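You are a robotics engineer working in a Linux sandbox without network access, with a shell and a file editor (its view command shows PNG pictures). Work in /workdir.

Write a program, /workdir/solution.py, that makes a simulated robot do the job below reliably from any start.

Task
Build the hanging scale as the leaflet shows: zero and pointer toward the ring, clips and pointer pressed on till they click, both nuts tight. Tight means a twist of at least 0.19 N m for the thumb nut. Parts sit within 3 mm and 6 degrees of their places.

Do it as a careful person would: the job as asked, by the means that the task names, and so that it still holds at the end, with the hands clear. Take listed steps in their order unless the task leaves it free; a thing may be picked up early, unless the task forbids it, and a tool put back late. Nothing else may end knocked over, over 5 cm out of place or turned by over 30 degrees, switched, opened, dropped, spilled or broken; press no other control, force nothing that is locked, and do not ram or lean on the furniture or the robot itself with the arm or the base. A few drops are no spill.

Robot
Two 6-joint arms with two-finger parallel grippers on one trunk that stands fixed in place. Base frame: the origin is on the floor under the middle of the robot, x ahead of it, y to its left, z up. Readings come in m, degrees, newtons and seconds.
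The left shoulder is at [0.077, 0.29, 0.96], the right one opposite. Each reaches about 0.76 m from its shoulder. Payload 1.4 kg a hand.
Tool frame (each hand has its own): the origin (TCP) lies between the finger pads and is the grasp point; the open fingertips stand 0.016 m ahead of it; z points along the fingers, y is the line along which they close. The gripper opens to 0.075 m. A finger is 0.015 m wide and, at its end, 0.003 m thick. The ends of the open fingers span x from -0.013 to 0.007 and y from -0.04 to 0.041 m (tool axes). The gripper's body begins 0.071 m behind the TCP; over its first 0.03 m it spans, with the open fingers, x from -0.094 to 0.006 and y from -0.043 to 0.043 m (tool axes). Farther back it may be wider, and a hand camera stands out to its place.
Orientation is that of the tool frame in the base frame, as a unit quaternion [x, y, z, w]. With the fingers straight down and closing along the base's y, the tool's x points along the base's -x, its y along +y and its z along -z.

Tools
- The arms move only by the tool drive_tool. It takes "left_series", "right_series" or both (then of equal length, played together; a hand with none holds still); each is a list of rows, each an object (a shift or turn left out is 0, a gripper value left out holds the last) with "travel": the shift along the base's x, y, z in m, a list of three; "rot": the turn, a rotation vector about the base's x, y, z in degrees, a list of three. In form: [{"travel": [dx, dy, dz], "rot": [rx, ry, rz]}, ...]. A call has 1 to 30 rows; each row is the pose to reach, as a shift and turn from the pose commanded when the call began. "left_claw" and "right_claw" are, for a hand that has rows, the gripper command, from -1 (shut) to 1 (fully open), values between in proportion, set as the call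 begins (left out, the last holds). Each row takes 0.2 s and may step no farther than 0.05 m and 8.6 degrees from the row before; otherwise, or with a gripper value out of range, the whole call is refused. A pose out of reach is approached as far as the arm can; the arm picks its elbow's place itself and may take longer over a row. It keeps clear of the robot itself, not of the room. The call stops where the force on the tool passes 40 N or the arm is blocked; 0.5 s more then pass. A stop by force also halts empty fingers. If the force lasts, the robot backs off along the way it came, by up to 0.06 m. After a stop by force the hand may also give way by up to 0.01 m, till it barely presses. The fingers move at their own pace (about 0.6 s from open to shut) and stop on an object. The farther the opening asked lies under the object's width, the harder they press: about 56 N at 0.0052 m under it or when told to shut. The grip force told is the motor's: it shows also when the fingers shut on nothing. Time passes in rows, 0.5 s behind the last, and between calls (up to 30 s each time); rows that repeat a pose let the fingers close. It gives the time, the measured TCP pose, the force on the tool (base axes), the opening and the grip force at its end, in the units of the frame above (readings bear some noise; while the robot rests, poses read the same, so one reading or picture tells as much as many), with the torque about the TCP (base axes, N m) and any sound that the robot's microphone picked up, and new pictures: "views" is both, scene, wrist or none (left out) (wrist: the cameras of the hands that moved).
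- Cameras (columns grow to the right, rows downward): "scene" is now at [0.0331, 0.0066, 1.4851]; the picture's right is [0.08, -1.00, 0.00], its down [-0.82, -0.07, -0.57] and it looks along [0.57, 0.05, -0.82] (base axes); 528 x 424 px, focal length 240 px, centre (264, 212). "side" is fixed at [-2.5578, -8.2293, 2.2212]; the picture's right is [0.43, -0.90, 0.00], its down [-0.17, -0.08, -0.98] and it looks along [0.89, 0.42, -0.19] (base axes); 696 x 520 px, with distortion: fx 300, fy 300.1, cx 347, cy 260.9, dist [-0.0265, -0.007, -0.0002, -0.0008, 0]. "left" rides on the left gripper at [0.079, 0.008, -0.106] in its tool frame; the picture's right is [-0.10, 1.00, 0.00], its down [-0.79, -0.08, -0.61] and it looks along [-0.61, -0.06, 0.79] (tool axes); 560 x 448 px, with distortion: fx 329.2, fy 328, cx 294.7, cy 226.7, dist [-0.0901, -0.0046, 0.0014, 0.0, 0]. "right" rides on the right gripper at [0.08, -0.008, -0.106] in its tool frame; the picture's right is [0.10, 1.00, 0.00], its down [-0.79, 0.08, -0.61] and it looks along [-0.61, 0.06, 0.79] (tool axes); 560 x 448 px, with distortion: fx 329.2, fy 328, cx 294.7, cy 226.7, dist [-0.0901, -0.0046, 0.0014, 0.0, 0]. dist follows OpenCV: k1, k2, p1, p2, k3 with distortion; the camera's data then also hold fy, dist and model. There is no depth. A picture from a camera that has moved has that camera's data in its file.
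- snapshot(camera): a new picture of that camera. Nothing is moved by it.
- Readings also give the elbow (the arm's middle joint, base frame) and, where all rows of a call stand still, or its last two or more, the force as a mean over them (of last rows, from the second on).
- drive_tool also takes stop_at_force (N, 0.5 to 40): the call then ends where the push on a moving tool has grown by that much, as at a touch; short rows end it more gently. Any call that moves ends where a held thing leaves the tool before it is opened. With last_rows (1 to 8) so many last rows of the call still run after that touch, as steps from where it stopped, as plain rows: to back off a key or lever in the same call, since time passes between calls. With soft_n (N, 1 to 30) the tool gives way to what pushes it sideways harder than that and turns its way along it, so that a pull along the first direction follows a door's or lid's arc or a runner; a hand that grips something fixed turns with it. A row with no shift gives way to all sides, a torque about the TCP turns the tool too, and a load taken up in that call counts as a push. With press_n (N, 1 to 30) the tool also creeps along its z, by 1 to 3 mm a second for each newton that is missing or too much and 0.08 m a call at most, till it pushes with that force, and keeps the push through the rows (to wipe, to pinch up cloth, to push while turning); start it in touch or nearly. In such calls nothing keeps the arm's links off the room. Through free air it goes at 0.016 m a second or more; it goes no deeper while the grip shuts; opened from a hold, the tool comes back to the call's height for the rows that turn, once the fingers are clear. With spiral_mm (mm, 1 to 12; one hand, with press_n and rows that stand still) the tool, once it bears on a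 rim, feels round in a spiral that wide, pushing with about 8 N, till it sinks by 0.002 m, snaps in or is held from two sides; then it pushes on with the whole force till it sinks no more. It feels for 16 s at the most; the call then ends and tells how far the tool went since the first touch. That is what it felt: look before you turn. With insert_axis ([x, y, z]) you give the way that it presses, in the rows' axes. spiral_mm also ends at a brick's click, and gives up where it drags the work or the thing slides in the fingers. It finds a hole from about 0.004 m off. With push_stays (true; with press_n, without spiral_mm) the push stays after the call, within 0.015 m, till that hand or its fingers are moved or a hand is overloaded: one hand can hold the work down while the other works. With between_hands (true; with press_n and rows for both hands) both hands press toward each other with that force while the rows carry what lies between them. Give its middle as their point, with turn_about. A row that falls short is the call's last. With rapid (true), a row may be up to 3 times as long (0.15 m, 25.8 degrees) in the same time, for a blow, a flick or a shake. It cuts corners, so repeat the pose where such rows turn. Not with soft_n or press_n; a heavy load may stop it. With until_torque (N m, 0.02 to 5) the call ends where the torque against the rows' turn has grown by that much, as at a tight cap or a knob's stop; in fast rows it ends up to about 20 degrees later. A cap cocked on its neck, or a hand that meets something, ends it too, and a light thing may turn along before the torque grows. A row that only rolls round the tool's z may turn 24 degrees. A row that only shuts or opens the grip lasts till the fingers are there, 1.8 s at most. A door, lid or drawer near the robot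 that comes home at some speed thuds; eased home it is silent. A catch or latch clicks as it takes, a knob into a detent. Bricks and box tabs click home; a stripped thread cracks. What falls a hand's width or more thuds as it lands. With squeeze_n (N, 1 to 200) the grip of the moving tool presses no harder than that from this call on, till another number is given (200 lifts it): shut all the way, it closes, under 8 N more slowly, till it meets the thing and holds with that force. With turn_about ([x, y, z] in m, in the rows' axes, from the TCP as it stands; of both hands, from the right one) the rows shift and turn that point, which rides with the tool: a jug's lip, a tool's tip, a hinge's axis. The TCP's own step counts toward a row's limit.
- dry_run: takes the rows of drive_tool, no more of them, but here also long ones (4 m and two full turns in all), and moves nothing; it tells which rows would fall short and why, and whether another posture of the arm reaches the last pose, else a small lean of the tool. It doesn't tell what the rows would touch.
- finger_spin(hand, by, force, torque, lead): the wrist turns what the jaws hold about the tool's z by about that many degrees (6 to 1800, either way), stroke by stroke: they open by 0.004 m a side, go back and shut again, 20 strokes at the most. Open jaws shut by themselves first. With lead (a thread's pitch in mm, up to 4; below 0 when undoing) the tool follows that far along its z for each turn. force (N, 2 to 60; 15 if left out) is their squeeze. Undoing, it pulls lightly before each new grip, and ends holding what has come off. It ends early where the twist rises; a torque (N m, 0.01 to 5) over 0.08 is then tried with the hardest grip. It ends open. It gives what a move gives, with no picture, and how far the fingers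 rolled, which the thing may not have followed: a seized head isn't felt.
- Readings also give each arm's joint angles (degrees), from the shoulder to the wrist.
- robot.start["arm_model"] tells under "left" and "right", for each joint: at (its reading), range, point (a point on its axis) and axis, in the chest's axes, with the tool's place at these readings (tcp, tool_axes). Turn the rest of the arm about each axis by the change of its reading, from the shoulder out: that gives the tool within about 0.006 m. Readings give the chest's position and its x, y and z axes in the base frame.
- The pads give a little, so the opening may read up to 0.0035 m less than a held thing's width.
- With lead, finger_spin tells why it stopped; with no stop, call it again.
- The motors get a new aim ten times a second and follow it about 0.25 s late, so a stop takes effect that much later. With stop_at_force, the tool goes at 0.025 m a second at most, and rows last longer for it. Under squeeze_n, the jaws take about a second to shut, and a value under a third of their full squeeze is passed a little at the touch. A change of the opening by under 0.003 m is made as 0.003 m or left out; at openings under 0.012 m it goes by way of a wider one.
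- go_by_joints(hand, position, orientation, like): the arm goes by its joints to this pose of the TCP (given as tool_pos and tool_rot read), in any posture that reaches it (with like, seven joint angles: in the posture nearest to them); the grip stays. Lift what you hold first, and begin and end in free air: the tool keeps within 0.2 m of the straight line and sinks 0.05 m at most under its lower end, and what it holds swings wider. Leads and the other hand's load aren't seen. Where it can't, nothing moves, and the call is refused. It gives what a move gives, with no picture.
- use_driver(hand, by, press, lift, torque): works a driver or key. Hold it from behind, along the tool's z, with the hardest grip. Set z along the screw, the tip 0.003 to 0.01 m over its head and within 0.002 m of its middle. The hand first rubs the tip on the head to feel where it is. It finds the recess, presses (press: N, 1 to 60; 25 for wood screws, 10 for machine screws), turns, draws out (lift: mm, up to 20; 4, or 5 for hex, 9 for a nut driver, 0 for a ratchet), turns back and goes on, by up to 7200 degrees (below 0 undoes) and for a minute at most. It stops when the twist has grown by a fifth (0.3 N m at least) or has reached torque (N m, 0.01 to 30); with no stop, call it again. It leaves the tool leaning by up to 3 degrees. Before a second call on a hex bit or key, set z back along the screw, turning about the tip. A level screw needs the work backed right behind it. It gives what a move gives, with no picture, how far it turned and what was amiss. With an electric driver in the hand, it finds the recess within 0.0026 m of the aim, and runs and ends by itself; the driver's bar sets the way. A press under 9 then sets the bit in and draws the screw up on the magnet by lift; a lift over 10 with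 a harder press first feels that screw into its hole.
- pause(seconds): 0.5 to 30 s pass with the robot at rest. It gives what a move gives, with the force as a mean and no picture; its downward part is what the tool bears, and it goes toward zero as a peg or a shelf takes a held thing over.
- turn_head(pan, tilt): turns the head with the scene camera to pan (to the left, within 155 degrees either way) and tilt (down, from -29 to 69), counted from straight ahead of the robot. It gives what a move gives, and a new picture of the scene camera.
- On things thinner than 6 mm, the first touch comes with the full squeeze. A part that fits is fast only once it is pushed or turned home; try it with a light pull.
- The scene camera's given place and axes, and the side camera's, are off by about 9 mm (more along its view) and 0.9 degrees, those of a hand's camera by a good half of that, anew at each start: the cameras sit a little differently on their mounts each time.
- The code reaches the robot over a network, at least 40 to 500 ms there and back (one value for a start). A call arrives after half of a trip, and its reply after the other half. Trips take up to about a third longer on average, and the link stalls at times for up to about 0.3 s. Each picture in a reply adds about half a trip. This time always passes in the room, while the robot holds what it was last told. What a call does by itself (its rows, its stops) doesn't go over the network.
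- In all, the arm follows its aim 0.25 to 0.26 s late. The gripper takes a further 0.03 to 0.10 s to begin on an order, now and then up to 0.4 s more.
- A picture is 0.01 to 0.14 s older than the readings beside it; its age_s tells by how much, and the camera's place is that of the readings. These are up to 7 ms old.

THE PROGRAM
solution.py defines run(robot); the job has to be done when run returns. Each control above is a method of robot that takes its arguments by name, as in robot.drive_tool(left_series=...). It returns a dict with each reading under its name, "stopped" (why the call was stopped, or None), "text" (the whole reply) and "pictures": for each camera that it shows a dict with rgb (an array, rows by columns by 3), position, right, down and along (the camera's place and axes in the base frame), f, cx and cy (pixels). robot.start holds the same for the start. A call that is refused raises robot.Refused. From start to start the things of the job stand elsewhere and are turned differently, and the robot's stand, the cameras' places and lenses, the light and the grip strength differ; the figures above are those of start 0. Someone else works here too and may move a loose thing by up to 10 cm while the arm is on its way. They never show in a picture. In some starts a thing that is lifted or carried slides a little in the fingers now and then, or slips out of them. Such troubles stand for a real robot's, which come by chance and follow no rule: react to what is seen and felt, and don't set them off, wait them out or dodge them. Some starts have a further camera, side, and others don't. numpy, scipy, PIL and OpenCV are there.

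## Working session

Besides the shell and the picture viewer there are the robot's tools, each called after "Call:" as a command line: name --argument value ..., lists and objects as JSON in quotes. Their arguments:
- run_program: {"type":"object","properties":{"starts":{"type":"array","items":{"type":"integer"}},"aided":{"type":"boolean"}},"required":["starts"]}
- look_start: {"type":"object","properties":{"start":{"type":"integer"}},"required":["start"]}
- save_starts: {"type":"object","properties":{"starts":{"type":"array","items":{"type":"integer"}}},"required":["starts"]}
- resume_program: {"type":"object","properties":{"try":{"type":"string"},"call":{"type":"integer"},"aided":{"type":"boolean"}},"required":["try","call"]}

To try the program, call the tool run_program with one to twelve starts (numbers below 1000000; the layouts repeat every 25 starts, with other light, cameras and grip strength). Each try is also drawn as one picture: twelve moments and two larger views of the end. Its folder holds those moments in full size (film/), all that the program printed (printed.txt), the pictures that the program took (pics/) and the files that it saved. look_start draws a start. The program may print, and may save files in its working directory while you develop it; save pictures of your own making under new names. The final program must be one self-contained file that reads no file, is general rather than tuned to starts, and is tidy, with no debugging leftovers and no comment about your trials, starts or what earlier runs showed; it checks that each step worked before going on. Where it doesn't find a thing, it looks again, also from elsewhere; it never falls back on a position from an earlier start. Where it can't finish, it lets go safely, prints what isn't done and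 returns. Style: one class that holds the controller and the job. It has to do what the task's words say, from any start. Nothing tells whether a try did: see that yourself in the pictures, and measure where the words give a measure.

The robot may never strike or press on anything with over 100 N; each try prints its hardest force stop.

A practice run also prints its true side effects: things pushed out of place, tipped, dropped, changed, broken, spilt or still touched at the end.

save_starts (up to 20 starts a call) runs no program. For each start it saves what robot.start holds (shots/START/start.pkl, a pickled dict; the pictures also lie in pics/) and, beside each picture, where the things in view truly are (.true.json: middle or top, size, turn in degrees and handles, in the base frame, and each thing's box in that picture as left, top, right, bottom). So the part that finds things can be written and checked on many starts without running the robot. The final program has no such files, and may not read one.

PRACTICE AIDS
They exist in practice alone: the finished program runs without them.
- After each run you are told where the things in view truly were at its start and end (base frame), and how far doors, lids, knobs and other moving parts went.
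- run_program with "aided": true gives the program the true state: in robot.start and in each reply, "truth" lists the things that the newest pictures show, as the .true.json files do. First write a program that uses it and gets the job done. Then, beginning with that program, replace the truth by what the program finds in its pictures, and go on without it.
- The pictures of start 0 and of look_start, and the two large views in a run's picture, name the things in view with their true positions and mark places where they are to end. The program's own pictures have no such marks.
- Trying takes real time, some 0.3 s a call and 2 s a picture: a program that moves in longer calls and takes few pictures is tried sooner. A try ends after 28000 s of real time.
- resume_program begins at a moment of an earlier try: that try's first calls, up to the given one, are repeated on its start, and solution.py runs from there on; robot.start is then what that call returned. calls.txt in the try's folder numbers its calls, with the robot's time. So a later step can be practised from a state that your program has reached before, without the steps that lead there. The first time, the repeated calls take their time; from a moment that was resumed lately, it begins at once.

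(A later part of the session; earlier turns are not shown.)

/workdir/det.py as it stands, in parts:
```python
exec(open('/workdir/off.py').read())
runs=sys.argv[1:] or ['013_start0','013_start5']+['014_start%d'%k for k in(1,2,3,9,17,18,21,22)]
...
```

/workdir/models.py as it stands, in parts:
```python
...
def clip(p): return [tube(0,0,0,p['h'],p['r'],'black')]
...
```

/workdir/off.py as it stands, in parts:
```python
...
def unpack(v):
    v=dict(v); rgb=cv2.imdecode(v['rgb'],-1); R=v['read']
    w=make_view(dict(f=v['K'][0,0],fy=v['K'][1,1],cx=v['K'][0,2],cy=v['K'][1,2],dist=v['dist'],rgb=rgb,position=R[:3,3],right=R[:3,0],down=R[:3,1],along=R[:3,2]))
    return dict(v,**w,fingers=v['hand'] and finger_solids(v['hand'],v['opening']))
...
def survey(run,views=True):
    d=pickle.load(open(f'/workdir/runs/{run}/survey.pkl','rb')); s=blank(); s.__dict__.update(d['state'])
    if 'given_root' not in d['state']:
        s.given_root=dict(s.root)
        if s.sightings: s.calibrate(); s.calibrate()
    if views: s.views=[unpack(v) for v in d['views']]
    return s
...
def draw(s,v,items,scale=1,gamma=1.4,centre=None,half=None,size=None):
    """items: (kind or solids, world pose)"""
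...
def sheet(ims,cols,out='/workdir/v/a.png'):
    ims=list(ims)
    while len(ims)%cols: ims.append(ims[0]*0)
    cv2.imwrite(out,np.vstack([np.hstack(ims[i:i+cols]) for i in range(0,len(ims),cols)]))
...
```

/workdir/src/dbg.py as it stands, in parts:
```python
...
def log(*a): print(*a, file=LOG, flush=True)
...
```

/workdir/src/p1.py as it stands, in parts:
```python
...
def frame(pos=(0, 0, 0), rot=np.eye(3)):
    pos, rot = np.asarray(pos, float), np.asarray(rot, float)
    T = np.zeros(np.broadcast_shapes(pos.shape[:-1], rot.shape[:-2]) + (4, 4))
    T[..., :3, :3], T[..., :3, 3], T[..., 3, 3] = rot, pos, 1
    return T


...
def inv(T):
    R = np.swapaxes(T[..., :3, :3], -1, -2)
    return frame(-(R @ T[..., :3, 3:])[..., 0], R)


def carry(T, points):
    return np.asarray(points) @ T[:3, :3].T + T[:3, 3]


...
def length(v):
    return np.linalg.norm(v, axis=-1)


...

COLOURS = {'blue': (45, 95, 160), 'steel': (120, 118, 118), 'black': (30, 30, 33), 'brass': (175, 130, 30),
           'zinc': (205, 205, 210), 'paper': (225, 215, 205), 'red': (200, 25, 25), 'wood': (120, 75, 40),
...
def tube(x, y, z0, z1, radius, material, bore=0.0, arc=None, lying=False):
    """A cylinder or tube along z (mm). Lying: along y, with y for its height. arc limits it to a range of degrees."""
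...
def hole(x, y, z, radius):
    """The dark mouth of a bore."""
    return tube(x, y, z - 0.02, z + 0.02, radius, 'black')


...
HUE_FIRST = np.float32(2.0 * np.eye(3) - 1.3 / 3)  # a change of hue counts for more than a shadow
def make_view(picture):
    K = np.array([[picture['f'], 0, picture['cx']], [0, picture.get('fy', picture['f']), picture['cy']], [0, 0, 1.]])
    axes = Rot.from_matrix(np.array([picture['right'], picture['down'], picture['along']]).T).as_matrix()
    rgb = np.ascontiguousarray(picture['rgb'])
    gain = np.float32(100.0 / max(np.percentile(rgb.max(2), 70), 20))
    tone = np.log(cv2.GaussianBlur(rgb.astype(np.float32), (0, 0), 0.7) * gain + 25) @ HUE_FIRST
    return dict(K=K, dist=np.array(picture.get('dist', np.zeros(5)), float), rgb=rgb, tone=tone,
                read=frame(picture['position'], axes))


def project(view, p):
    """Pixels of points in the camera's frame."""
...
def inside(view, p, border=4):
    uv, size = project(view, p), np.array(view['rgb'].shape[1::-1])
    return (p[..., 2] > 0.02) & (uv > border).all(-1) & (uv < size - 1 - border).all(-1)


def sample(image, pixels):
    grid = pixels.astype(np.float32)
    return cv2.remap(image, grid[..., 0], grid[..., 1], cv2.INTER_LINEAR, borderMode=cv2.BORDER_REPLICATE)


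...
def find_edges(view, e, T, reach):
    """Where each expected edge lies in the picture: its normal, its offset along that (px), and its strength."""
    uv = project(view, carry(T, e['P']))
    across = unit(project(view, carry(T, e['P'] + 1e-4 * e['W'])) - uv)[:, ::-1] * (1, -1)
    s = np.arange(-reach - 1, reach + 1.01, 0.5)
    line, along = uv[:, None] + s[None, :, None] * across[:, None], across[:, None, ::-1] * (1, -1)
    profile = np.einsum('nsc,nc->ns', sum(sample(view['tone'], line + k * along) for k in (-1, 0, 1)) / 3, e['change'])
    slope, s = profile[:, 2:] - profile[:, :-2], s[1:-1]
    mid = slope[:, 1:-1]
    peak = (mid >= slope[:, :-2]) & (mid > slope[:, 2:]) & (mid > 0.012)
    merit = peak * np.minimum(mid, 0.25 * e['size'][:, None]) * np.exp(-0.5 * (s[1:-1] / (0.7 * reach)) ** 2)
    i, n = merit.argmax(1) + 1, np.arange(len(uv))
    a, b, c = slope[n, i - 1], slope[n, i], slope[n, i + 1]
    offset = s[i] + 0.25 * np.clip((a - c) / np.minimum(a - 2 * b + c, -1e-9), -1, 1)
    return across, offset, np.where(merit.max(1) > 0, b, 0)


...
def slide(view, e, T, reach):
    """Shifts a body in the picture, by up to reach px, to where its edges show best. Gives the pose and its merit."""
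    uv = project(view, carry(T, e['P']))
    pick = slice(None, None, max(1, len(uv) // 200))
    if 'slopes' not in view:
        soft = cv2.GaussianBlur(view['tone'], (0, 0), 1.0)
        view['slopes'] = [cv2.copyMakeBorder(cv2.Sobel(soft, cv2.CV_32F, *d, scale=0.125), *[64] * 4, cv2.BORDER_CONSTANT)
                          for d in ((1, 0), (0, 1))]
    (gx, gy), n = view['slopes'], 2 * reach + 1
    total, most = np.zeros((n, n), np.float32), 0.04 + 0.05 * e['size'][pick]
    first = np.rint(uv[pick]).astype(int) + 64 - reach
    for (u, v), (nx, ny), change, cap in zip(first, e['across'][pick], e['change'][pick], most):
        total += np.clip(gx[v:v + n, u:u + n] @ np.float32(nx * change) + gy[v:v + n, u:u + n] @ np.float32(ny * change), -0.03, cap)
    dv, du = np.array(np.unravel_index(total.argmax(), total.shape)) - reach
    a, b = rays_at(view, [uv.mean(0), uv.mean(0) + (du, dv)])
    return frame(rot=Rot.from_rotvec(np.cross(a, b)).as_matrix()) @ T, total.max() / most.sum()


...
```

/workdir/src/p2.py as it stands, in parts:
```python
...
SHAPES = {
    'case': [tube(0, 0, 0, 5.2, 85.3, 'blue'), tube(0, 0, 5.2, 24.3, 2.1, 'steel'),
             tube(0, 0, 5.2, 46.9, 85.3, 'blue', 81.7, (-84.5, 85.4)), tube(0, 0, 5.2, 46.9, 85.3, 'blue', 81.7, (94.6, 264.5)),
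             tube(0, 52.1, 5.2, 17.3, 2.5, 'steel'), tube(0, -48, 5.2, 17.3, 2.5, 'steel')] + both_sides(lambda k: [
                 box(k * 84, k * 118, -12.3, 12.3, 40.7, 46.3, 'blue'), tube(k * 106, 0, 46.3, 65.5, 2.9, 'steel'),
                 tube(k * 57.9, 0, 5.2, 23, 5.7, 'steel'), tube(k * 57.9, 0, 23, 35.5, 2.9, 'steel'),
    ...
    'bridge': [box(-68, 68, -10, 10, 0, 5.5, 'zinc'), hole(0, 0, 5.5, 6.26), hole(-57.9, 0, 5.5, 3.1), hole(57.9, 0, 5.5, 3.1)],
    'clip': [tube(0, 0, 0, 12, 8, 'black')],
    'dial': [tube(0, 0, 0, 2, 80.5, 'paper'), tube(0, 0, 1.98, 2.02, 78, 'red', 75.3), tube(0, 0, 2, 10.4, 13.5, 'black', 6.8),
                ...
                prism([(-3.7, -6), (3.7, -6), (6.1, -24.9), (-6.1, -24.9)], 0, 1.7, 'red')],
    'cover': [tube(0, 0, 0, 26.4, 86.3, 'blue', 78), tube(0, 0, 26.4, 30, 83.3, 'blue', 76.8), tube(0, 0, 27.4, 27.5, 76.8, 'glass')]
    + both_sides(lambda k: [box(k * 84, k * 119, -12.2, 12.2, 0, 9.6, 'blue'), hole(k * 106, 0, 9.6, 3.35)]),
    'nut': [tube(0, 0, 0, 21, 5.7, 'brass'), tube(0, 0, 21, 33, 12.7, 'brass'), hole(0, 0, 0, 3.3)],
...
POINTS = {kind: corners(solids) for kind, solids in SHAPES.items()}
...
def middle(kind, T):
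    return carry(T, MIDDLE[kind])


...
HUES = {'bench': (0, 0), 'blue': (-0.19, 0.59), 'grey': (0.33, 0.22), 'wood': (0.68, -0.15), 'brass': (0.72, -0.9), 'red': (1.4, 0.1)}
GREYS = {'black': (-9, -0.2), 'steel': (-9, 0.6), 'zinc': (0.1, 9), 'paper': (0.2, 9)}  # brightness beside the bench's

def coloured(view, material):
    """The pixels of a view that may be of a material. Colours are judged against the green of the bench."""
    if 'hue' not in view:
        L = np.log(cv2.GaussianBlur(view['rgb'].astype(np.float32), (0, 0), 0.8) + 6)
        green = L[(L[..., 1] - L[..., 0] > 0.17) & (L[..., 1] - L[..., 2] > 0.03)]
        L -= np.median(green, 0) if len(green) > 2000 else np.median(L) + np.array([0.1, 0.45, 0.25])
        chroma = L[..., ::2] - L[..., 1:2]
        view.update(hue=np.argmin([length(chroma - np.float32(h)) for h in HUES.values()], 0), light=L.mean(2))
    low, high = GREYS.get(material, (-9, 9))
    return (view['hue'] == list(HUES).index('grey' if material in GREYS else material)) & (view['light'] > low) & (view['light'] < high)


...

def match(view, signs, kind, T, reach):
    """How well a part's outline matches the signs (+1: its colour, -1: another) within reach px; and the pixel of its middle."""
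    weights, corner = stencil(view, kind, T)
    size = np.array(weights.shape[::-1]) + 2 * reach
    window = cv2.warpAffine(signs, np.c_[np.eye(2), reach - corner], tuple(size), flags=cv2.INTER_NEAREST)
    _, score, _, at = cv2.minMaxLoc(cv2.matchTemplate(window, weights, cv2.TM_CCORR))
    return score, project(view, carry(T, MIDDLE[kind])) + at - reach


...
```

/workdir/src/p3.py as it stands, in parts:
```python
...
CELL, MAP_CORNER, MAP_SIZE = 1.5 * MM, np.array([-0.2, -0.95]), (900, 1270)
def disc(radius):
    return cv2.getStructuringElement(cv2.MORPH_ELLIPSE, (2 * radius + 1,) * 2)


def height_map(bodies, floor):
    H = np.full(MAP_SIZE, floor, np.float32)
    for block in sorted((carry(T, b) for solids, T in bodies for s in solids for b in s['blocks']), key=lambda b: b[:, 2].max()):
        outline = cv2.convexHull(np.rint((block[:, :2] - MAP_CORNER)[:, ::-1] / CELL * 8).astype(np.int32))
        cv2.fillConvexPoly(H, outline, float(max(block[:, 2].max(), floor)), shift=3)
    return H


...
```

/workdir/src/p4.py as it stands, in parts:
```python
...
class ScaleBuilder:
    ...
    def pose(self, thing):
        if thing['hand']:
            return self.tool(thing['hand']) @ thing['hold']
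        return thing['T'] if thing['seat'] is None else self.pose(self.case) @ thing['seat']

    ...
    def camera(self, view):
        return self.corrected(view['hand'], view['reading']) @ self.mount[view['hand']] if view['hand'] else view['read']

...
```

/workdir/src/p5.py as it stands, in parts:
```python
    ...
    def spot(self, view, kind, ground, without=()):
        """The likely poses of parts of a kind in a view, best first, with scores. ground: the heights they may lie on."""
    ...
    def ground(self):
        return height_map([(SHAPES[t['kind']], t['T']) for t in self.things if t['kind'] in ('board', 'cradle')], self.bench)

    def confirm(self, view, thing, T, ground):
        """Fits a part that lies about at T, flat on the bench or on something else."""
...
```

```bash
cd /workdir; ls runs/015_start18 runs/015_start7; tail -3 runs/015_start18/printed.txt runs/015_start18/calls.txt | cut -c1-200; dmesg 2>/dev/null | tail -3; cat /sys/fs/cgroup/memory.events 2>/dev/null; for s in 23 21 4 14; do echo $s; grep -v "see #" runs/015_start$s/log.txt | tr '\n' ';'; echo; done; grep "see #" runs/015_start14/log.txt | head -20
```

```text
runs/015_start18:
calls.txt
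film
film.png
log.txt
pics
printed.txt
solution.py

runs/015_start7:
calls.txt
film
film.png
log.txt
pics
printed.txt
solution.py
23
add case [554.88 153.01 790.75] 96 0 #3;add cradle [554.88 153.01 771.  ] 96 0 #3;votes [ 321. 1168.];add board [455.9  450.83 750.98] 90 1 #29;add pinion [465.85 346.21 781.28] 0 1 #30;add cover [783.57 484.02 754.04] 152 1 #30;add dial [ 748.99 -300.29  742.16] 48 1 #30;add hook bar [ 620.91 -112.46  747.09] 84 0 #30;add hanger [ 445.17 -206.75  746.03] -163 0 #30;add bridge [448.59 464.37 754.98] 103 0 #30;add spring [427.68 196.79 745.88] 140 1 #30;add spring [442.26  -0.52 745.14] 165 0 #30;add pointer [ 489.76 -356.5   745.08] -100 0 #30;add nut [574.35 326.05 752.13] -149 91 #30;add nut [586.97 410.1  752.52] 122 90 #30;
21
add case [579.21  64.9  790.75] 90 0 #3;add cradle [579.21  64.9  771.  ] 90 0 #3;votes [ 532. 1516.];add board [444.09 352.4  746.31] 90 1 #29;add pinion [472.66 245.64 776.04] 0 1 #29;add cover [730.06 408.48 753.54] 52 1 #29;add dial [ 627.07 -364.03  741.87] 177 1 #29;add hook bar [ 555.53 -176.03  746.64] -87 1 #29;add hanger [ 459.55 -287.06  744.8 ] -88 1 #29;add bridge [446.65 367.23 751.07] 89 0 #29;add spring [422.55 -59.44 745.3 ] 62 0 #29;add spring [462.27  48.86 744.04] 146 2 #29;add pointer [ 398.54 -413.04  743.92] 138 0 #29;add nut [397.14 154.75 751.1 ] -14 90 #32;add nut [359.05 257.12 750.53] -11 90 #40;
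4
add case [583.63  -7.37 790.75] 90 0 #3;add cradle [583.63  -7.37 771.  ] 90 0 #3;votes [ 358. 1321.];add board [440.42 305.26 745.29] 90 1 #27;add pinion [468.47 199.13 776.76] 0 0 #28;add cover [743.67 334.88 753.47] 83 0 #28;add dial [ 653.09 -489.31  742.56] -146 1 #28;add hook bar [ 713.33 -264.1   746.71] -8 0 #28;add hanger [ 424.23 -331.77  745.41] -1 1 #28;add bridge [453.38 300.29 753.07] 90 9 #28;add spring [415.05 -94.78 745.95] 131 1 #28;add spring [ 434.46 -175.2   744.38] 98 0 #28;add pointer [ 431.39 -477.19  744.52] -2 0 #28;add nut [414.35   7.73 751.54] 160 90 #28;add nut [407.94  67.05 751.18] 166 91 #28;add clip [457.05  20.99 744.66] 0 0 #63;
14
add case [690.56   6.58 790.75] 90 0 #3;add cradle [690.56   6.58 771.  ] 90 0 #3;votes [ 390. 1184.];add board [543.61 301.53 745.39] 90 1 #23;add pinion [573.81 195.8  775.56] 0 0 #23;
  see #3 left case 0.27 233 [  7.06 -31.66   1.36  -0.66  -1.15 -91.45]
  see #3 left case 0.21 182 [ -6.2  -31.07  -2.12   0.8   -2.67 -95.05]
  see #4 left case 0.31 293 [ -2.23 -11.61   6.3    0.24   2.07   0.54]
  see #5 left case 0.29 214 [ 30.6  -17.35   7.45  -1.94  -0.03  -5.37]
  see #5 left case 0.31 245 [  9.49 -13.8   13.58  -1.89   0.66  -6.35]
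  see #6 left case 0.68 717 [-15.2  -16.25  10.95  -0.21  -1.79  -1.39]
  see #7 left case 0.73 702 [ 5.22 -0.65  2.26 -0.81 -0.7  -0.38]
  see #7 left case 0.72 697 [ 5.18 -0.64  2.3  -0.8  -0.69 -0.38]
  see #8 left case 0.65 688 [ 0.64 -1.38  0.03 -0.07 -0.5  -0.16]
  see #9 left case 0.63 503 [ 0.6   1.   -1.45  0.08  0.01  0.35]
  see #10 left case 0.73 730 [-1.09  0.3  -1.34 -0.22  0.28 -0.15]
  see #11 left case 0.61 516 [-0.54 -1.63 -2.42  0.04 -0.22 -0.01]
  see #12 left case 0.67 756 [ 0.29 -0.84  1.09 -0.03 -0.08  0.1 ]
  see #13 right case 0.32 263 [ 6.63 -0.1  -7.98 -0.33  0.22  1.99]
  see #13 right case 0.71 675 [-1.71  4.42 -0.25  1.18  0.72  0.35]
  see #14 right case 0.67 664 [ 0.86 -0.76 -0.39 -0.27 -0.73 -0.1 ]
  see #15 right case 0.7 508 [-0.31  1.46 -0.3  -0.06  0.21 -0.26]
  see #16 right case 0.73 666 [-0.52  0.19 -0.46 -0.01  0.14  0.13]
  see #17 right case 0.68 574 [-0.8   0.44  0.67 -0.19  0.04  0.2 ]
  see #18 right case 0.66 755 [-0.41  1.98  1.86  0.14  0.07 -0.21]tail: option used in invalid context -- 3
```

```bash
cd /workdir && python - <<'E'
p='/workdir/src/p1.py'; t=open(p).read()
t=t.replace("""    rgb = np.ascontiguousarray(picture['rgb'])
    gain = np.float32(100.0 / max(np.percentile(rgb.max(2), 70), 20))
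    tone = np.log(cv2.GaussianBlur(rgb.astype(np.float32), (0, 0), 0.7) * gain + 25) @ HUE_FIRST
    return dict(K=K, dist=np.array(picture.get('dist', np.zeros(5)), float), rgb=rgb, tone=tone,
                read=frame(picture['position'], axes))
""","""    return dict(K=K, dist=np.array(picture.get('dist', np.zeros(5)), float), rgb=np.ascontiguousarray(picture['rgb']),
                read=frame(picture['position'], axes))


def per_picture(work):
    \"\"\"Keeps what is worked out from a view's picture, for the latest picture only.\"\"\"
    kept = [None, None]

    def result(view):
        if kept[0] is not view['rgb']:
            kept[:] = view['rgb'], work(view)
        return kept[1]
    return result


@per_picture
def tones(view):
    gain = np.float32(100.0 / max(np.percentile(view['rgb'].max(2), 70), 20))
    return np.log(cv2.GaussianBlur(np.float32(view['rgb']), (0, 0), 0.7) * gain + 25) @ HUE_FIRST


@per_picture
def slopes(view):
    soft = cv2.GaussianBlur(tones(view), (0, 0), 1.0)
    return [cv2.copyMakeBorder(cv2.Sobel(soft, cv2.CV_32F, *d, scale=0.125), *[64] * 4, cv2.BORDER_CONSTANT) for d in ((1, 0), (0, 1))]
""")
t=t.replace("sample(view['tone'], line","sample(tones(view), line")
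t=t.replace("""    if 'slopes' not in view:
        soft = cv2.GaussianBlur(view['tone'], (0, 0), 1.0)
        view['slopes'] = [cv2.copyMakeBorder(cv2.Sobel(soft, cv2.CV_32F, *d, scale=0.125), *[64] * 4, cv2.BORDER_CONSTANT)
                          for d in ((1, 0), (0, 1))]
    (gx, gy), n = view['slopes'], 2 * reach + 1
""","""    (gx, gy), n = slopes(view), 2 * reach + 1
""")
open(p,'w').write(t)
p='/workdir/src/p2.py'; t=open(p).read()
t=t.replace("view.update(hue=np.argmin([length(chroma - np.float32(h)) for h in HUES.values()], 0), light=L.mean(2))","view.update(hue=np.uint8(np.argmin([length(chroma - np.float32(h)) for h in HUES.values()], 0)), light=np.int8(30 * L.mean(2).clip(-4, 4)))")
t=t.replace("low, high = GREYS.get(material, (-9, 9))","low, high = 30 * np.array(GREYS.get(material, (-9, 9)))")
open(p,'w').write(t)
p='/workdir/off.py'; t=open(p).read()
t=t.replace("s.views=[unpack(v) for v in d['views']]","s.views=[dict(unpack(v),n=i) for i,v in enumerate(d['views'])]")
open(p,'w').write(t)
E
cat > /tmp/a.py <<'E'
exec(open('/workdir/off.py').read())
ims=[]
for r,P in (('015_start23',[(.516,.355,.746),(.371,.381,.746)]),('015_start21',[(.404,.355,.754),(.459,.177,.746)]),('015_start4',[(.456,.018,.746)])):
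    s=survey(r); s.things=[t for t in s.things if t['kind']!='clip']; g=s.ground()
    for p in P:
        n=0
        for v in s.views[30:]:
            c=carry(inv(s.camera(v)),p)
            if inside(v,c,20) and length(c)<.24 and n<4:
                sp=[(sc,T) for sc,T in s.spot(v,'clip',g) if length(middle('clip',T)-p)<.02]
                if not sp: continue
                sc,T=sp[0]; f=s.confirm(v,dict(kind='clip'),T,g); n+=1
                print(r,p,v['n'],round(length(c),2),round(sc,2),round(f['share'],2),f['count'],round(T[2,2]))
                ims.append(draw(s,v,[('clip',f['T'])],gamma=2,half=32,size=240))
        ims+=[ims[0]*0]*(4-n)
sheet(ims,8)
E
python /tmp/a.py
```

```text
015_start23 (0.516, 0.355, 0.746) 64 0.22 0.7 0.52 17 0
015_start23 (0.516, 0.355, 0.746) 68 0.22 0.75 0.4 14 0
015_start21 (0.459, 0.177, 0.746) 64 0.15 0.81 0.37 21 0
015_start21 (0.459, 0.177, 0.746) 83 0.17 0.75 0.44 26 0
015_start4 (0.456, 0.018, 0.746) 31 0.21 0.71 0.32 12 0
015_start4 (0.456, 0.018, 0.746) 54 0.19 0.9 0.45 24 0
015_start4 (0.456, 0.018, 0.746) 84 0.22 0.84 0.4 19 0
015_start4 (0.456, 0.018, 0.746) 86 0.21 0.81 0.34 16 0
```

View /workdir/v/a.png

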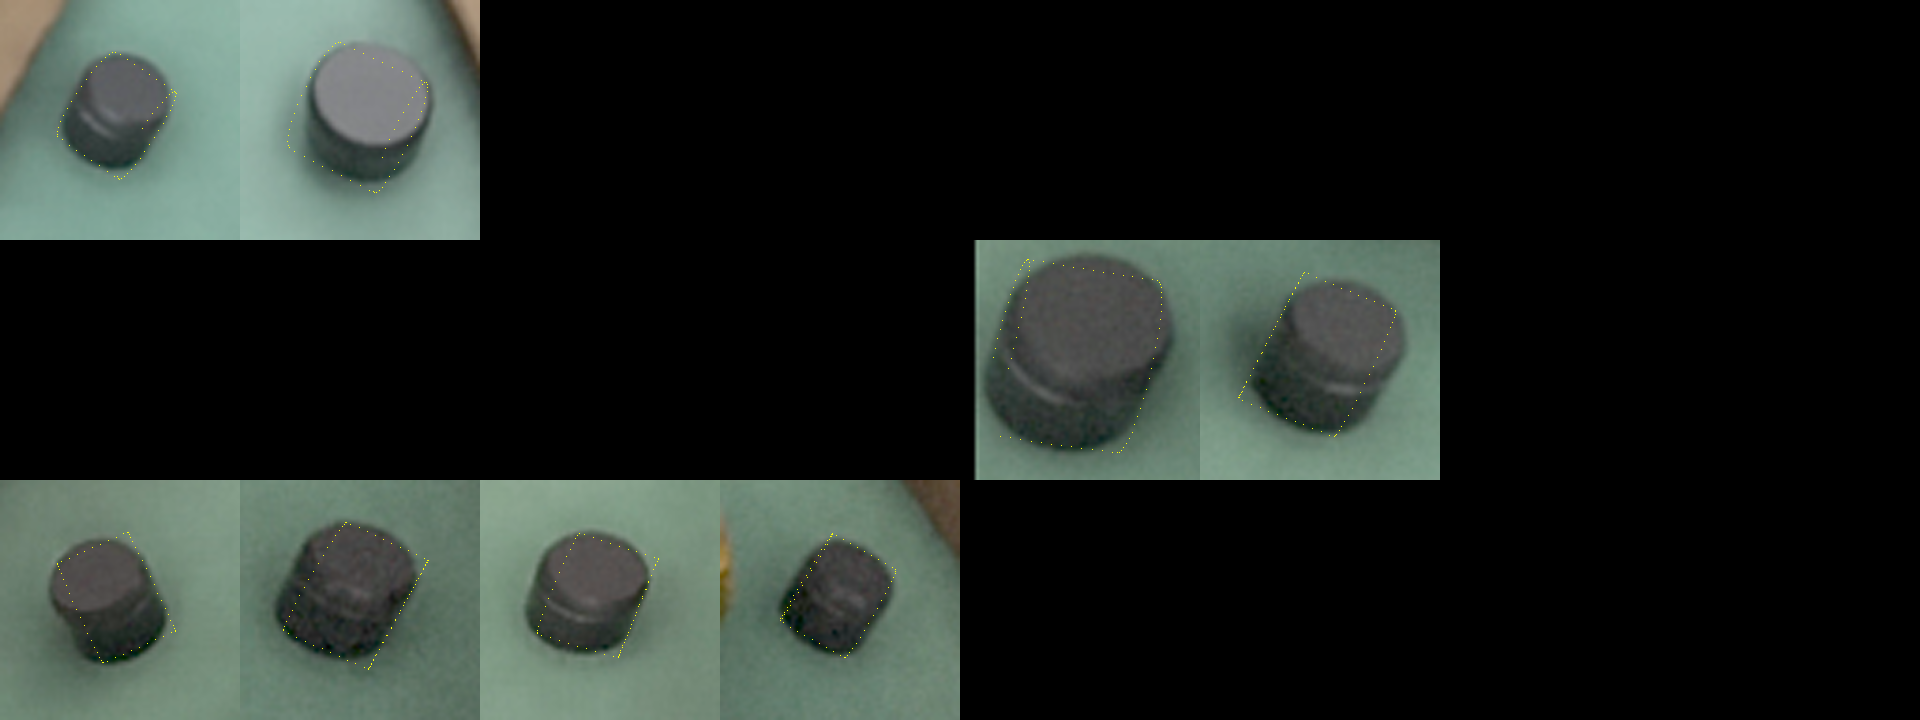

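```bash
cd /workdir && cat > /tmp/a.py <<'E'
exec(open('/workdir/off.py').read())
ims=[]
for r,P in (('015_start23',[(.371,.381,.746)]),('015_start21',[(.404,.355,.754)])):
    s=survey(r); s.things=[t for t in s.things if t['kind']!='clip']; g=s.ground()
    for p in P:
        L=[(length(carry(inv(s.camera(v)),p)),v['n']) for v in s.views[3:] if inside(v,carry(inv(s.camera(v)),p),20)]
        for d,n in sorted(L)[:8]:
            v=s.views[n]; c=project(v,carry(inv(s.camera(v)),p)); print(r,n,round(d,2),[round(sc,2) for sc,T in s.spot(v,'clip',g) if length(middle('clip',T)-p)<.02])
            ims.append(draw(s,v,[],gamma=2,half=40,size=200,centre=c))
s=survey('015_start14'); g=s.ground(); p=(.779,.417,.755)
L=[(length(carry(inv(s.camera(v)),p)),v['n']) for v in s.views[3:] if inside(v,carry(inv(s.camera(v)),p),60)]
for d,n in sorted(L)[:8]:
    v=s.views[n]; sp=s.spot(v,'cover',g); f=s.confirm(v,dict(kind='cover'),sp[0][1],g) if sp else None
    print(n,round(d,2),sp and (round(sp[0][0],2),round(f['share'],2)))
    ims.append(draw(s,v,[('cover',f['T'])] if sp else [],half=150,size=200,centre=project(v,carry(inv(s.camera(v)),p))))
sheet(ims,8)
E
python /tmp/a.py
```

```text
015_start23 29 0.27 [0.81]
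015_start23 34 0.29 []
015_start23 42 0.3 [0.72]
015_start23 53 0.31 [0.72]
015_start23 60 0.37 [0.64]
015_start23 79 0.42 [0.58]
015_start23 18 0.43 [0.58]
015_start23 16 0.47 [0.5]
015_start21 78 0.25 [0.68]
015_start21 51 0.27 [0.59]
015_start21 42 0.27 [0.8]
015_start21 39 0.28 [0.8]
015_start21 64 0.3 [0.69]
015_start21 63 0.3 []
015_start21 23 0.4 [0.66]
015_start21 31 0.45 []
69 0.32 []
41 0.32 []
23 0.33 []
71 0.34 []
24 0.34 []
55 0.44 (0.38, np.float64(0.62))
59 0.45 []
20 0.49 []
```

View /workdir/v/a.png

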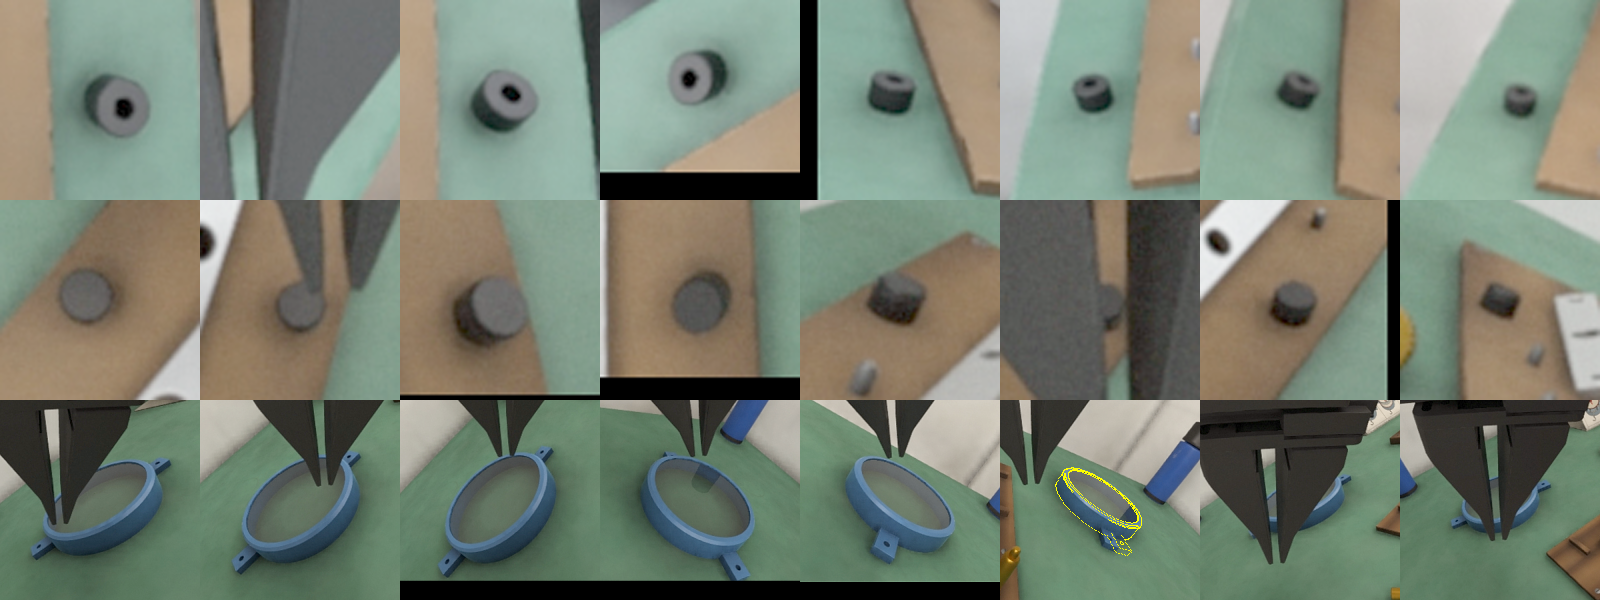

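```bash
cd /workdir && python - <<'E'
p='/workdir/src/p2.py'; t=open(p).read()
a=t.index("        chroma = L[..., ::2]"); b=t.index("def match(")
t=t[:a]+'''        chroma, light = L[..., ::2] - L[..., 1:2], L.mean(2)
        apart = np.array([length(chroma - np.float32(h)) for h in HUES.values()])
        apart[0] = 2 * apart[0] + (light < -0.9)
        view.update(hue=np.uint8(apart.argmin(0)), light=np.int8(30 * light.clip(-4, 4)))
    low, high = 30 * np.array(GREYS.get(material, (-9, 9)))
    return (view['hue'] == list(HUES).index('grey' if material in GREYS else material)) & (view['light'] > low) & (view['light'] < high)


def stencil(view, kind, T):
    """A part's outline, to score a picture by: positive on its main colour, negative just around. Also its corner's pixel."""
    blocks = [(b, 1 + (s['material'] != SHAPES[kind][0]['material'])) for s in SHAPES[kind] for b in s['blocks']]
    uv = project(view, carry(T, POINTS[kind])).clip(-200, 800)
    corner = uv.min(0).astype(int) - 8
    mask, outlines = np.zeros((uv.max(0) - corner).astype(int)[::-1] + 9, np.uint8), np.int32(np.rint((uv - corner) * 8))
    for (block, value), end in zip(blocks, np.cumsum([len(b) for b, _ in blocks])):
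        cv2.fillConvexPoly(mask, cv2.convexHull(outlines[end - len(block):end]), value, shift=3)
    main, around = mask == 1, (cv2.dilate(mask, disc(6)) > 0) & (cv2.dilate(mask, disc(1)) == 0)
    return np.float32(main / max(main.sum(), 1) - around / around.sum()) / 2, corner


'''+t[b:]
t=t.replace("GREYS = {'black': (-9, -0.2),","GREYS = {'black': (-9, 0.1),")
t=t.replace("""    'cover': [tube(0, 0, 0, 26.4, 86.3, 'blue', 78), tube(0, 0, 26.4, 30, 83.3, 'blue', 76.8), tube(0, 0, 27.4, 27.5, 76.8, 'glass')]
""","""    'cover': [tube(0, 0, 0, 26.4, 86.3, 'blue', 78), tube(0, 0, 26.4, 30, 83.3, 'blue', 76.8), tube(0, 0, 27.4, 27.5, 76.8, 'glass')]
""")
t=t.replace("'clip': [tube(0, 0, 0, 12, 8, 'black')],","'clip': [tube(0, 0, 0, 12, 8, 'black'), hole(0, 0, 0, 3)],")
t=t.replace("    return tube(x, y, z - 0.02, z + 0.02, radius, 'black')","    return tube(x, y, z - 0.02, z + 0.02, radius, 'void')")
open(p,'w').write(t)
p='/workdir/src/p1.py'; t=open(p).read()
t=t.replace("    return tube(x, y, z - 0.02, z + 0.02, radius, 'black')","    return tube(x, y, z - 0.02, z + 0.02, radius, 'void')")
t=t.replace("'black': (30, 30, 33),","'black': (42, 42, 46), 'void': (8, 8, 8),")
open(p,'w').write(t)
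E
cat > /tmp/a.py <<'E'
exec(open('/workdir/off.py').read())
ims=[]; pal=np.array([(60,160,60),(255,120,0),(128,128,128),(30,70,130),(0,220,255),(0,0,255)],np.uint8)
for r,ns in (('015_start14',(23,24,3)),('015_start23',(64,29,5)),('015_start21',(42,64,4))):
    s=survey(r)
    for n in ns:
        v=s.views[n]; coloured(v,'blue'); im=pal[v['hue']]; im[(v['hue']==2)&(v['light']>3)]=255;im[(v['hue']==2)&(v['light']<-20)]=40; ims.append(im[::-1,::-1])
sheet([cv2.resize(i,None,fx=.85,fy=.85,interpolation=cv2.INTER_NEAREST) for i in ims],3)
E
python /tmp/a.py
```

```text
(no output)
```

View /workdir/v/a.png

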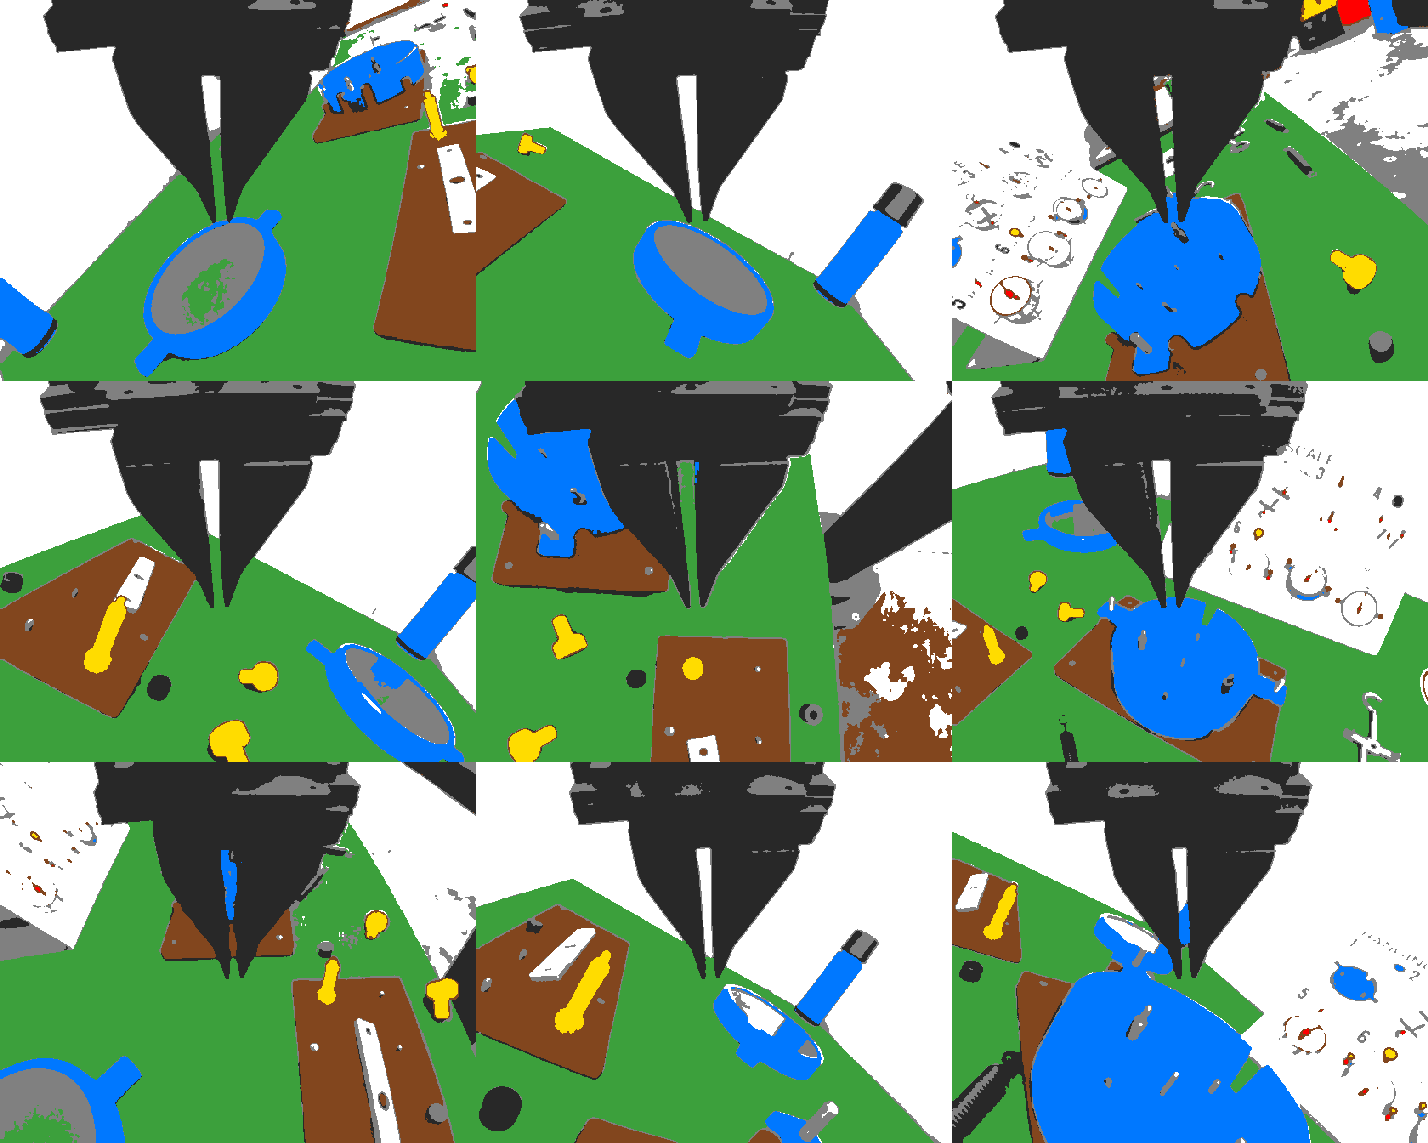

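```bash
cd /workdir && cat >> off.py <<'E'
def mapimg(s,scale=.4):
    H=height_map([(SHAPES[t['kind']],s.pose(t)) for t in s.things],s.bench); im=np.stack([np.clip((H-s.bench)*3000+(H>s.bench+1e-4)*90,0,255)]*3,-1).astype(np.uint8)
    up=lambda m,k: cv2.resize(np.uint8(m)*k,MAP_SIZE[::-1],interpolation=cv2.INTER_NEAREST)
    im[...,1]|=up(s.counts['bench']>.5,60); im[...,2]|=up(s.counts['paper']>.5+s.counts['bench'],100); im[...,0]|=np.uint8(s.tall)*150
    cv2.polylines(im,[((s.edge[:,0]-MAP_CORNER)/CELL)[:,::-1].astype(np.int32)],True,(0,255,255),2)
    return cv2.resize(im[250:,:][::-1,::-1],None,fx=scale,fy=scale,interpolation=cv2.INTER_AREA)
E
cat > /tmp/a.py <<'E'
exec(open('/workdir/off.py').read())
ims=[]
for r in ('015_start14','015_start23','015_start21','015_start4'):
    s=survey(r); ims.append(mapimg(s,.5))
    if r=='015_start14': cv2.imwrite('v/b.png',s.views[2]['rgb'][...,::-1])
sheet(ims,2)
E
python /tmp/a.py
```

```text
(no output)
```

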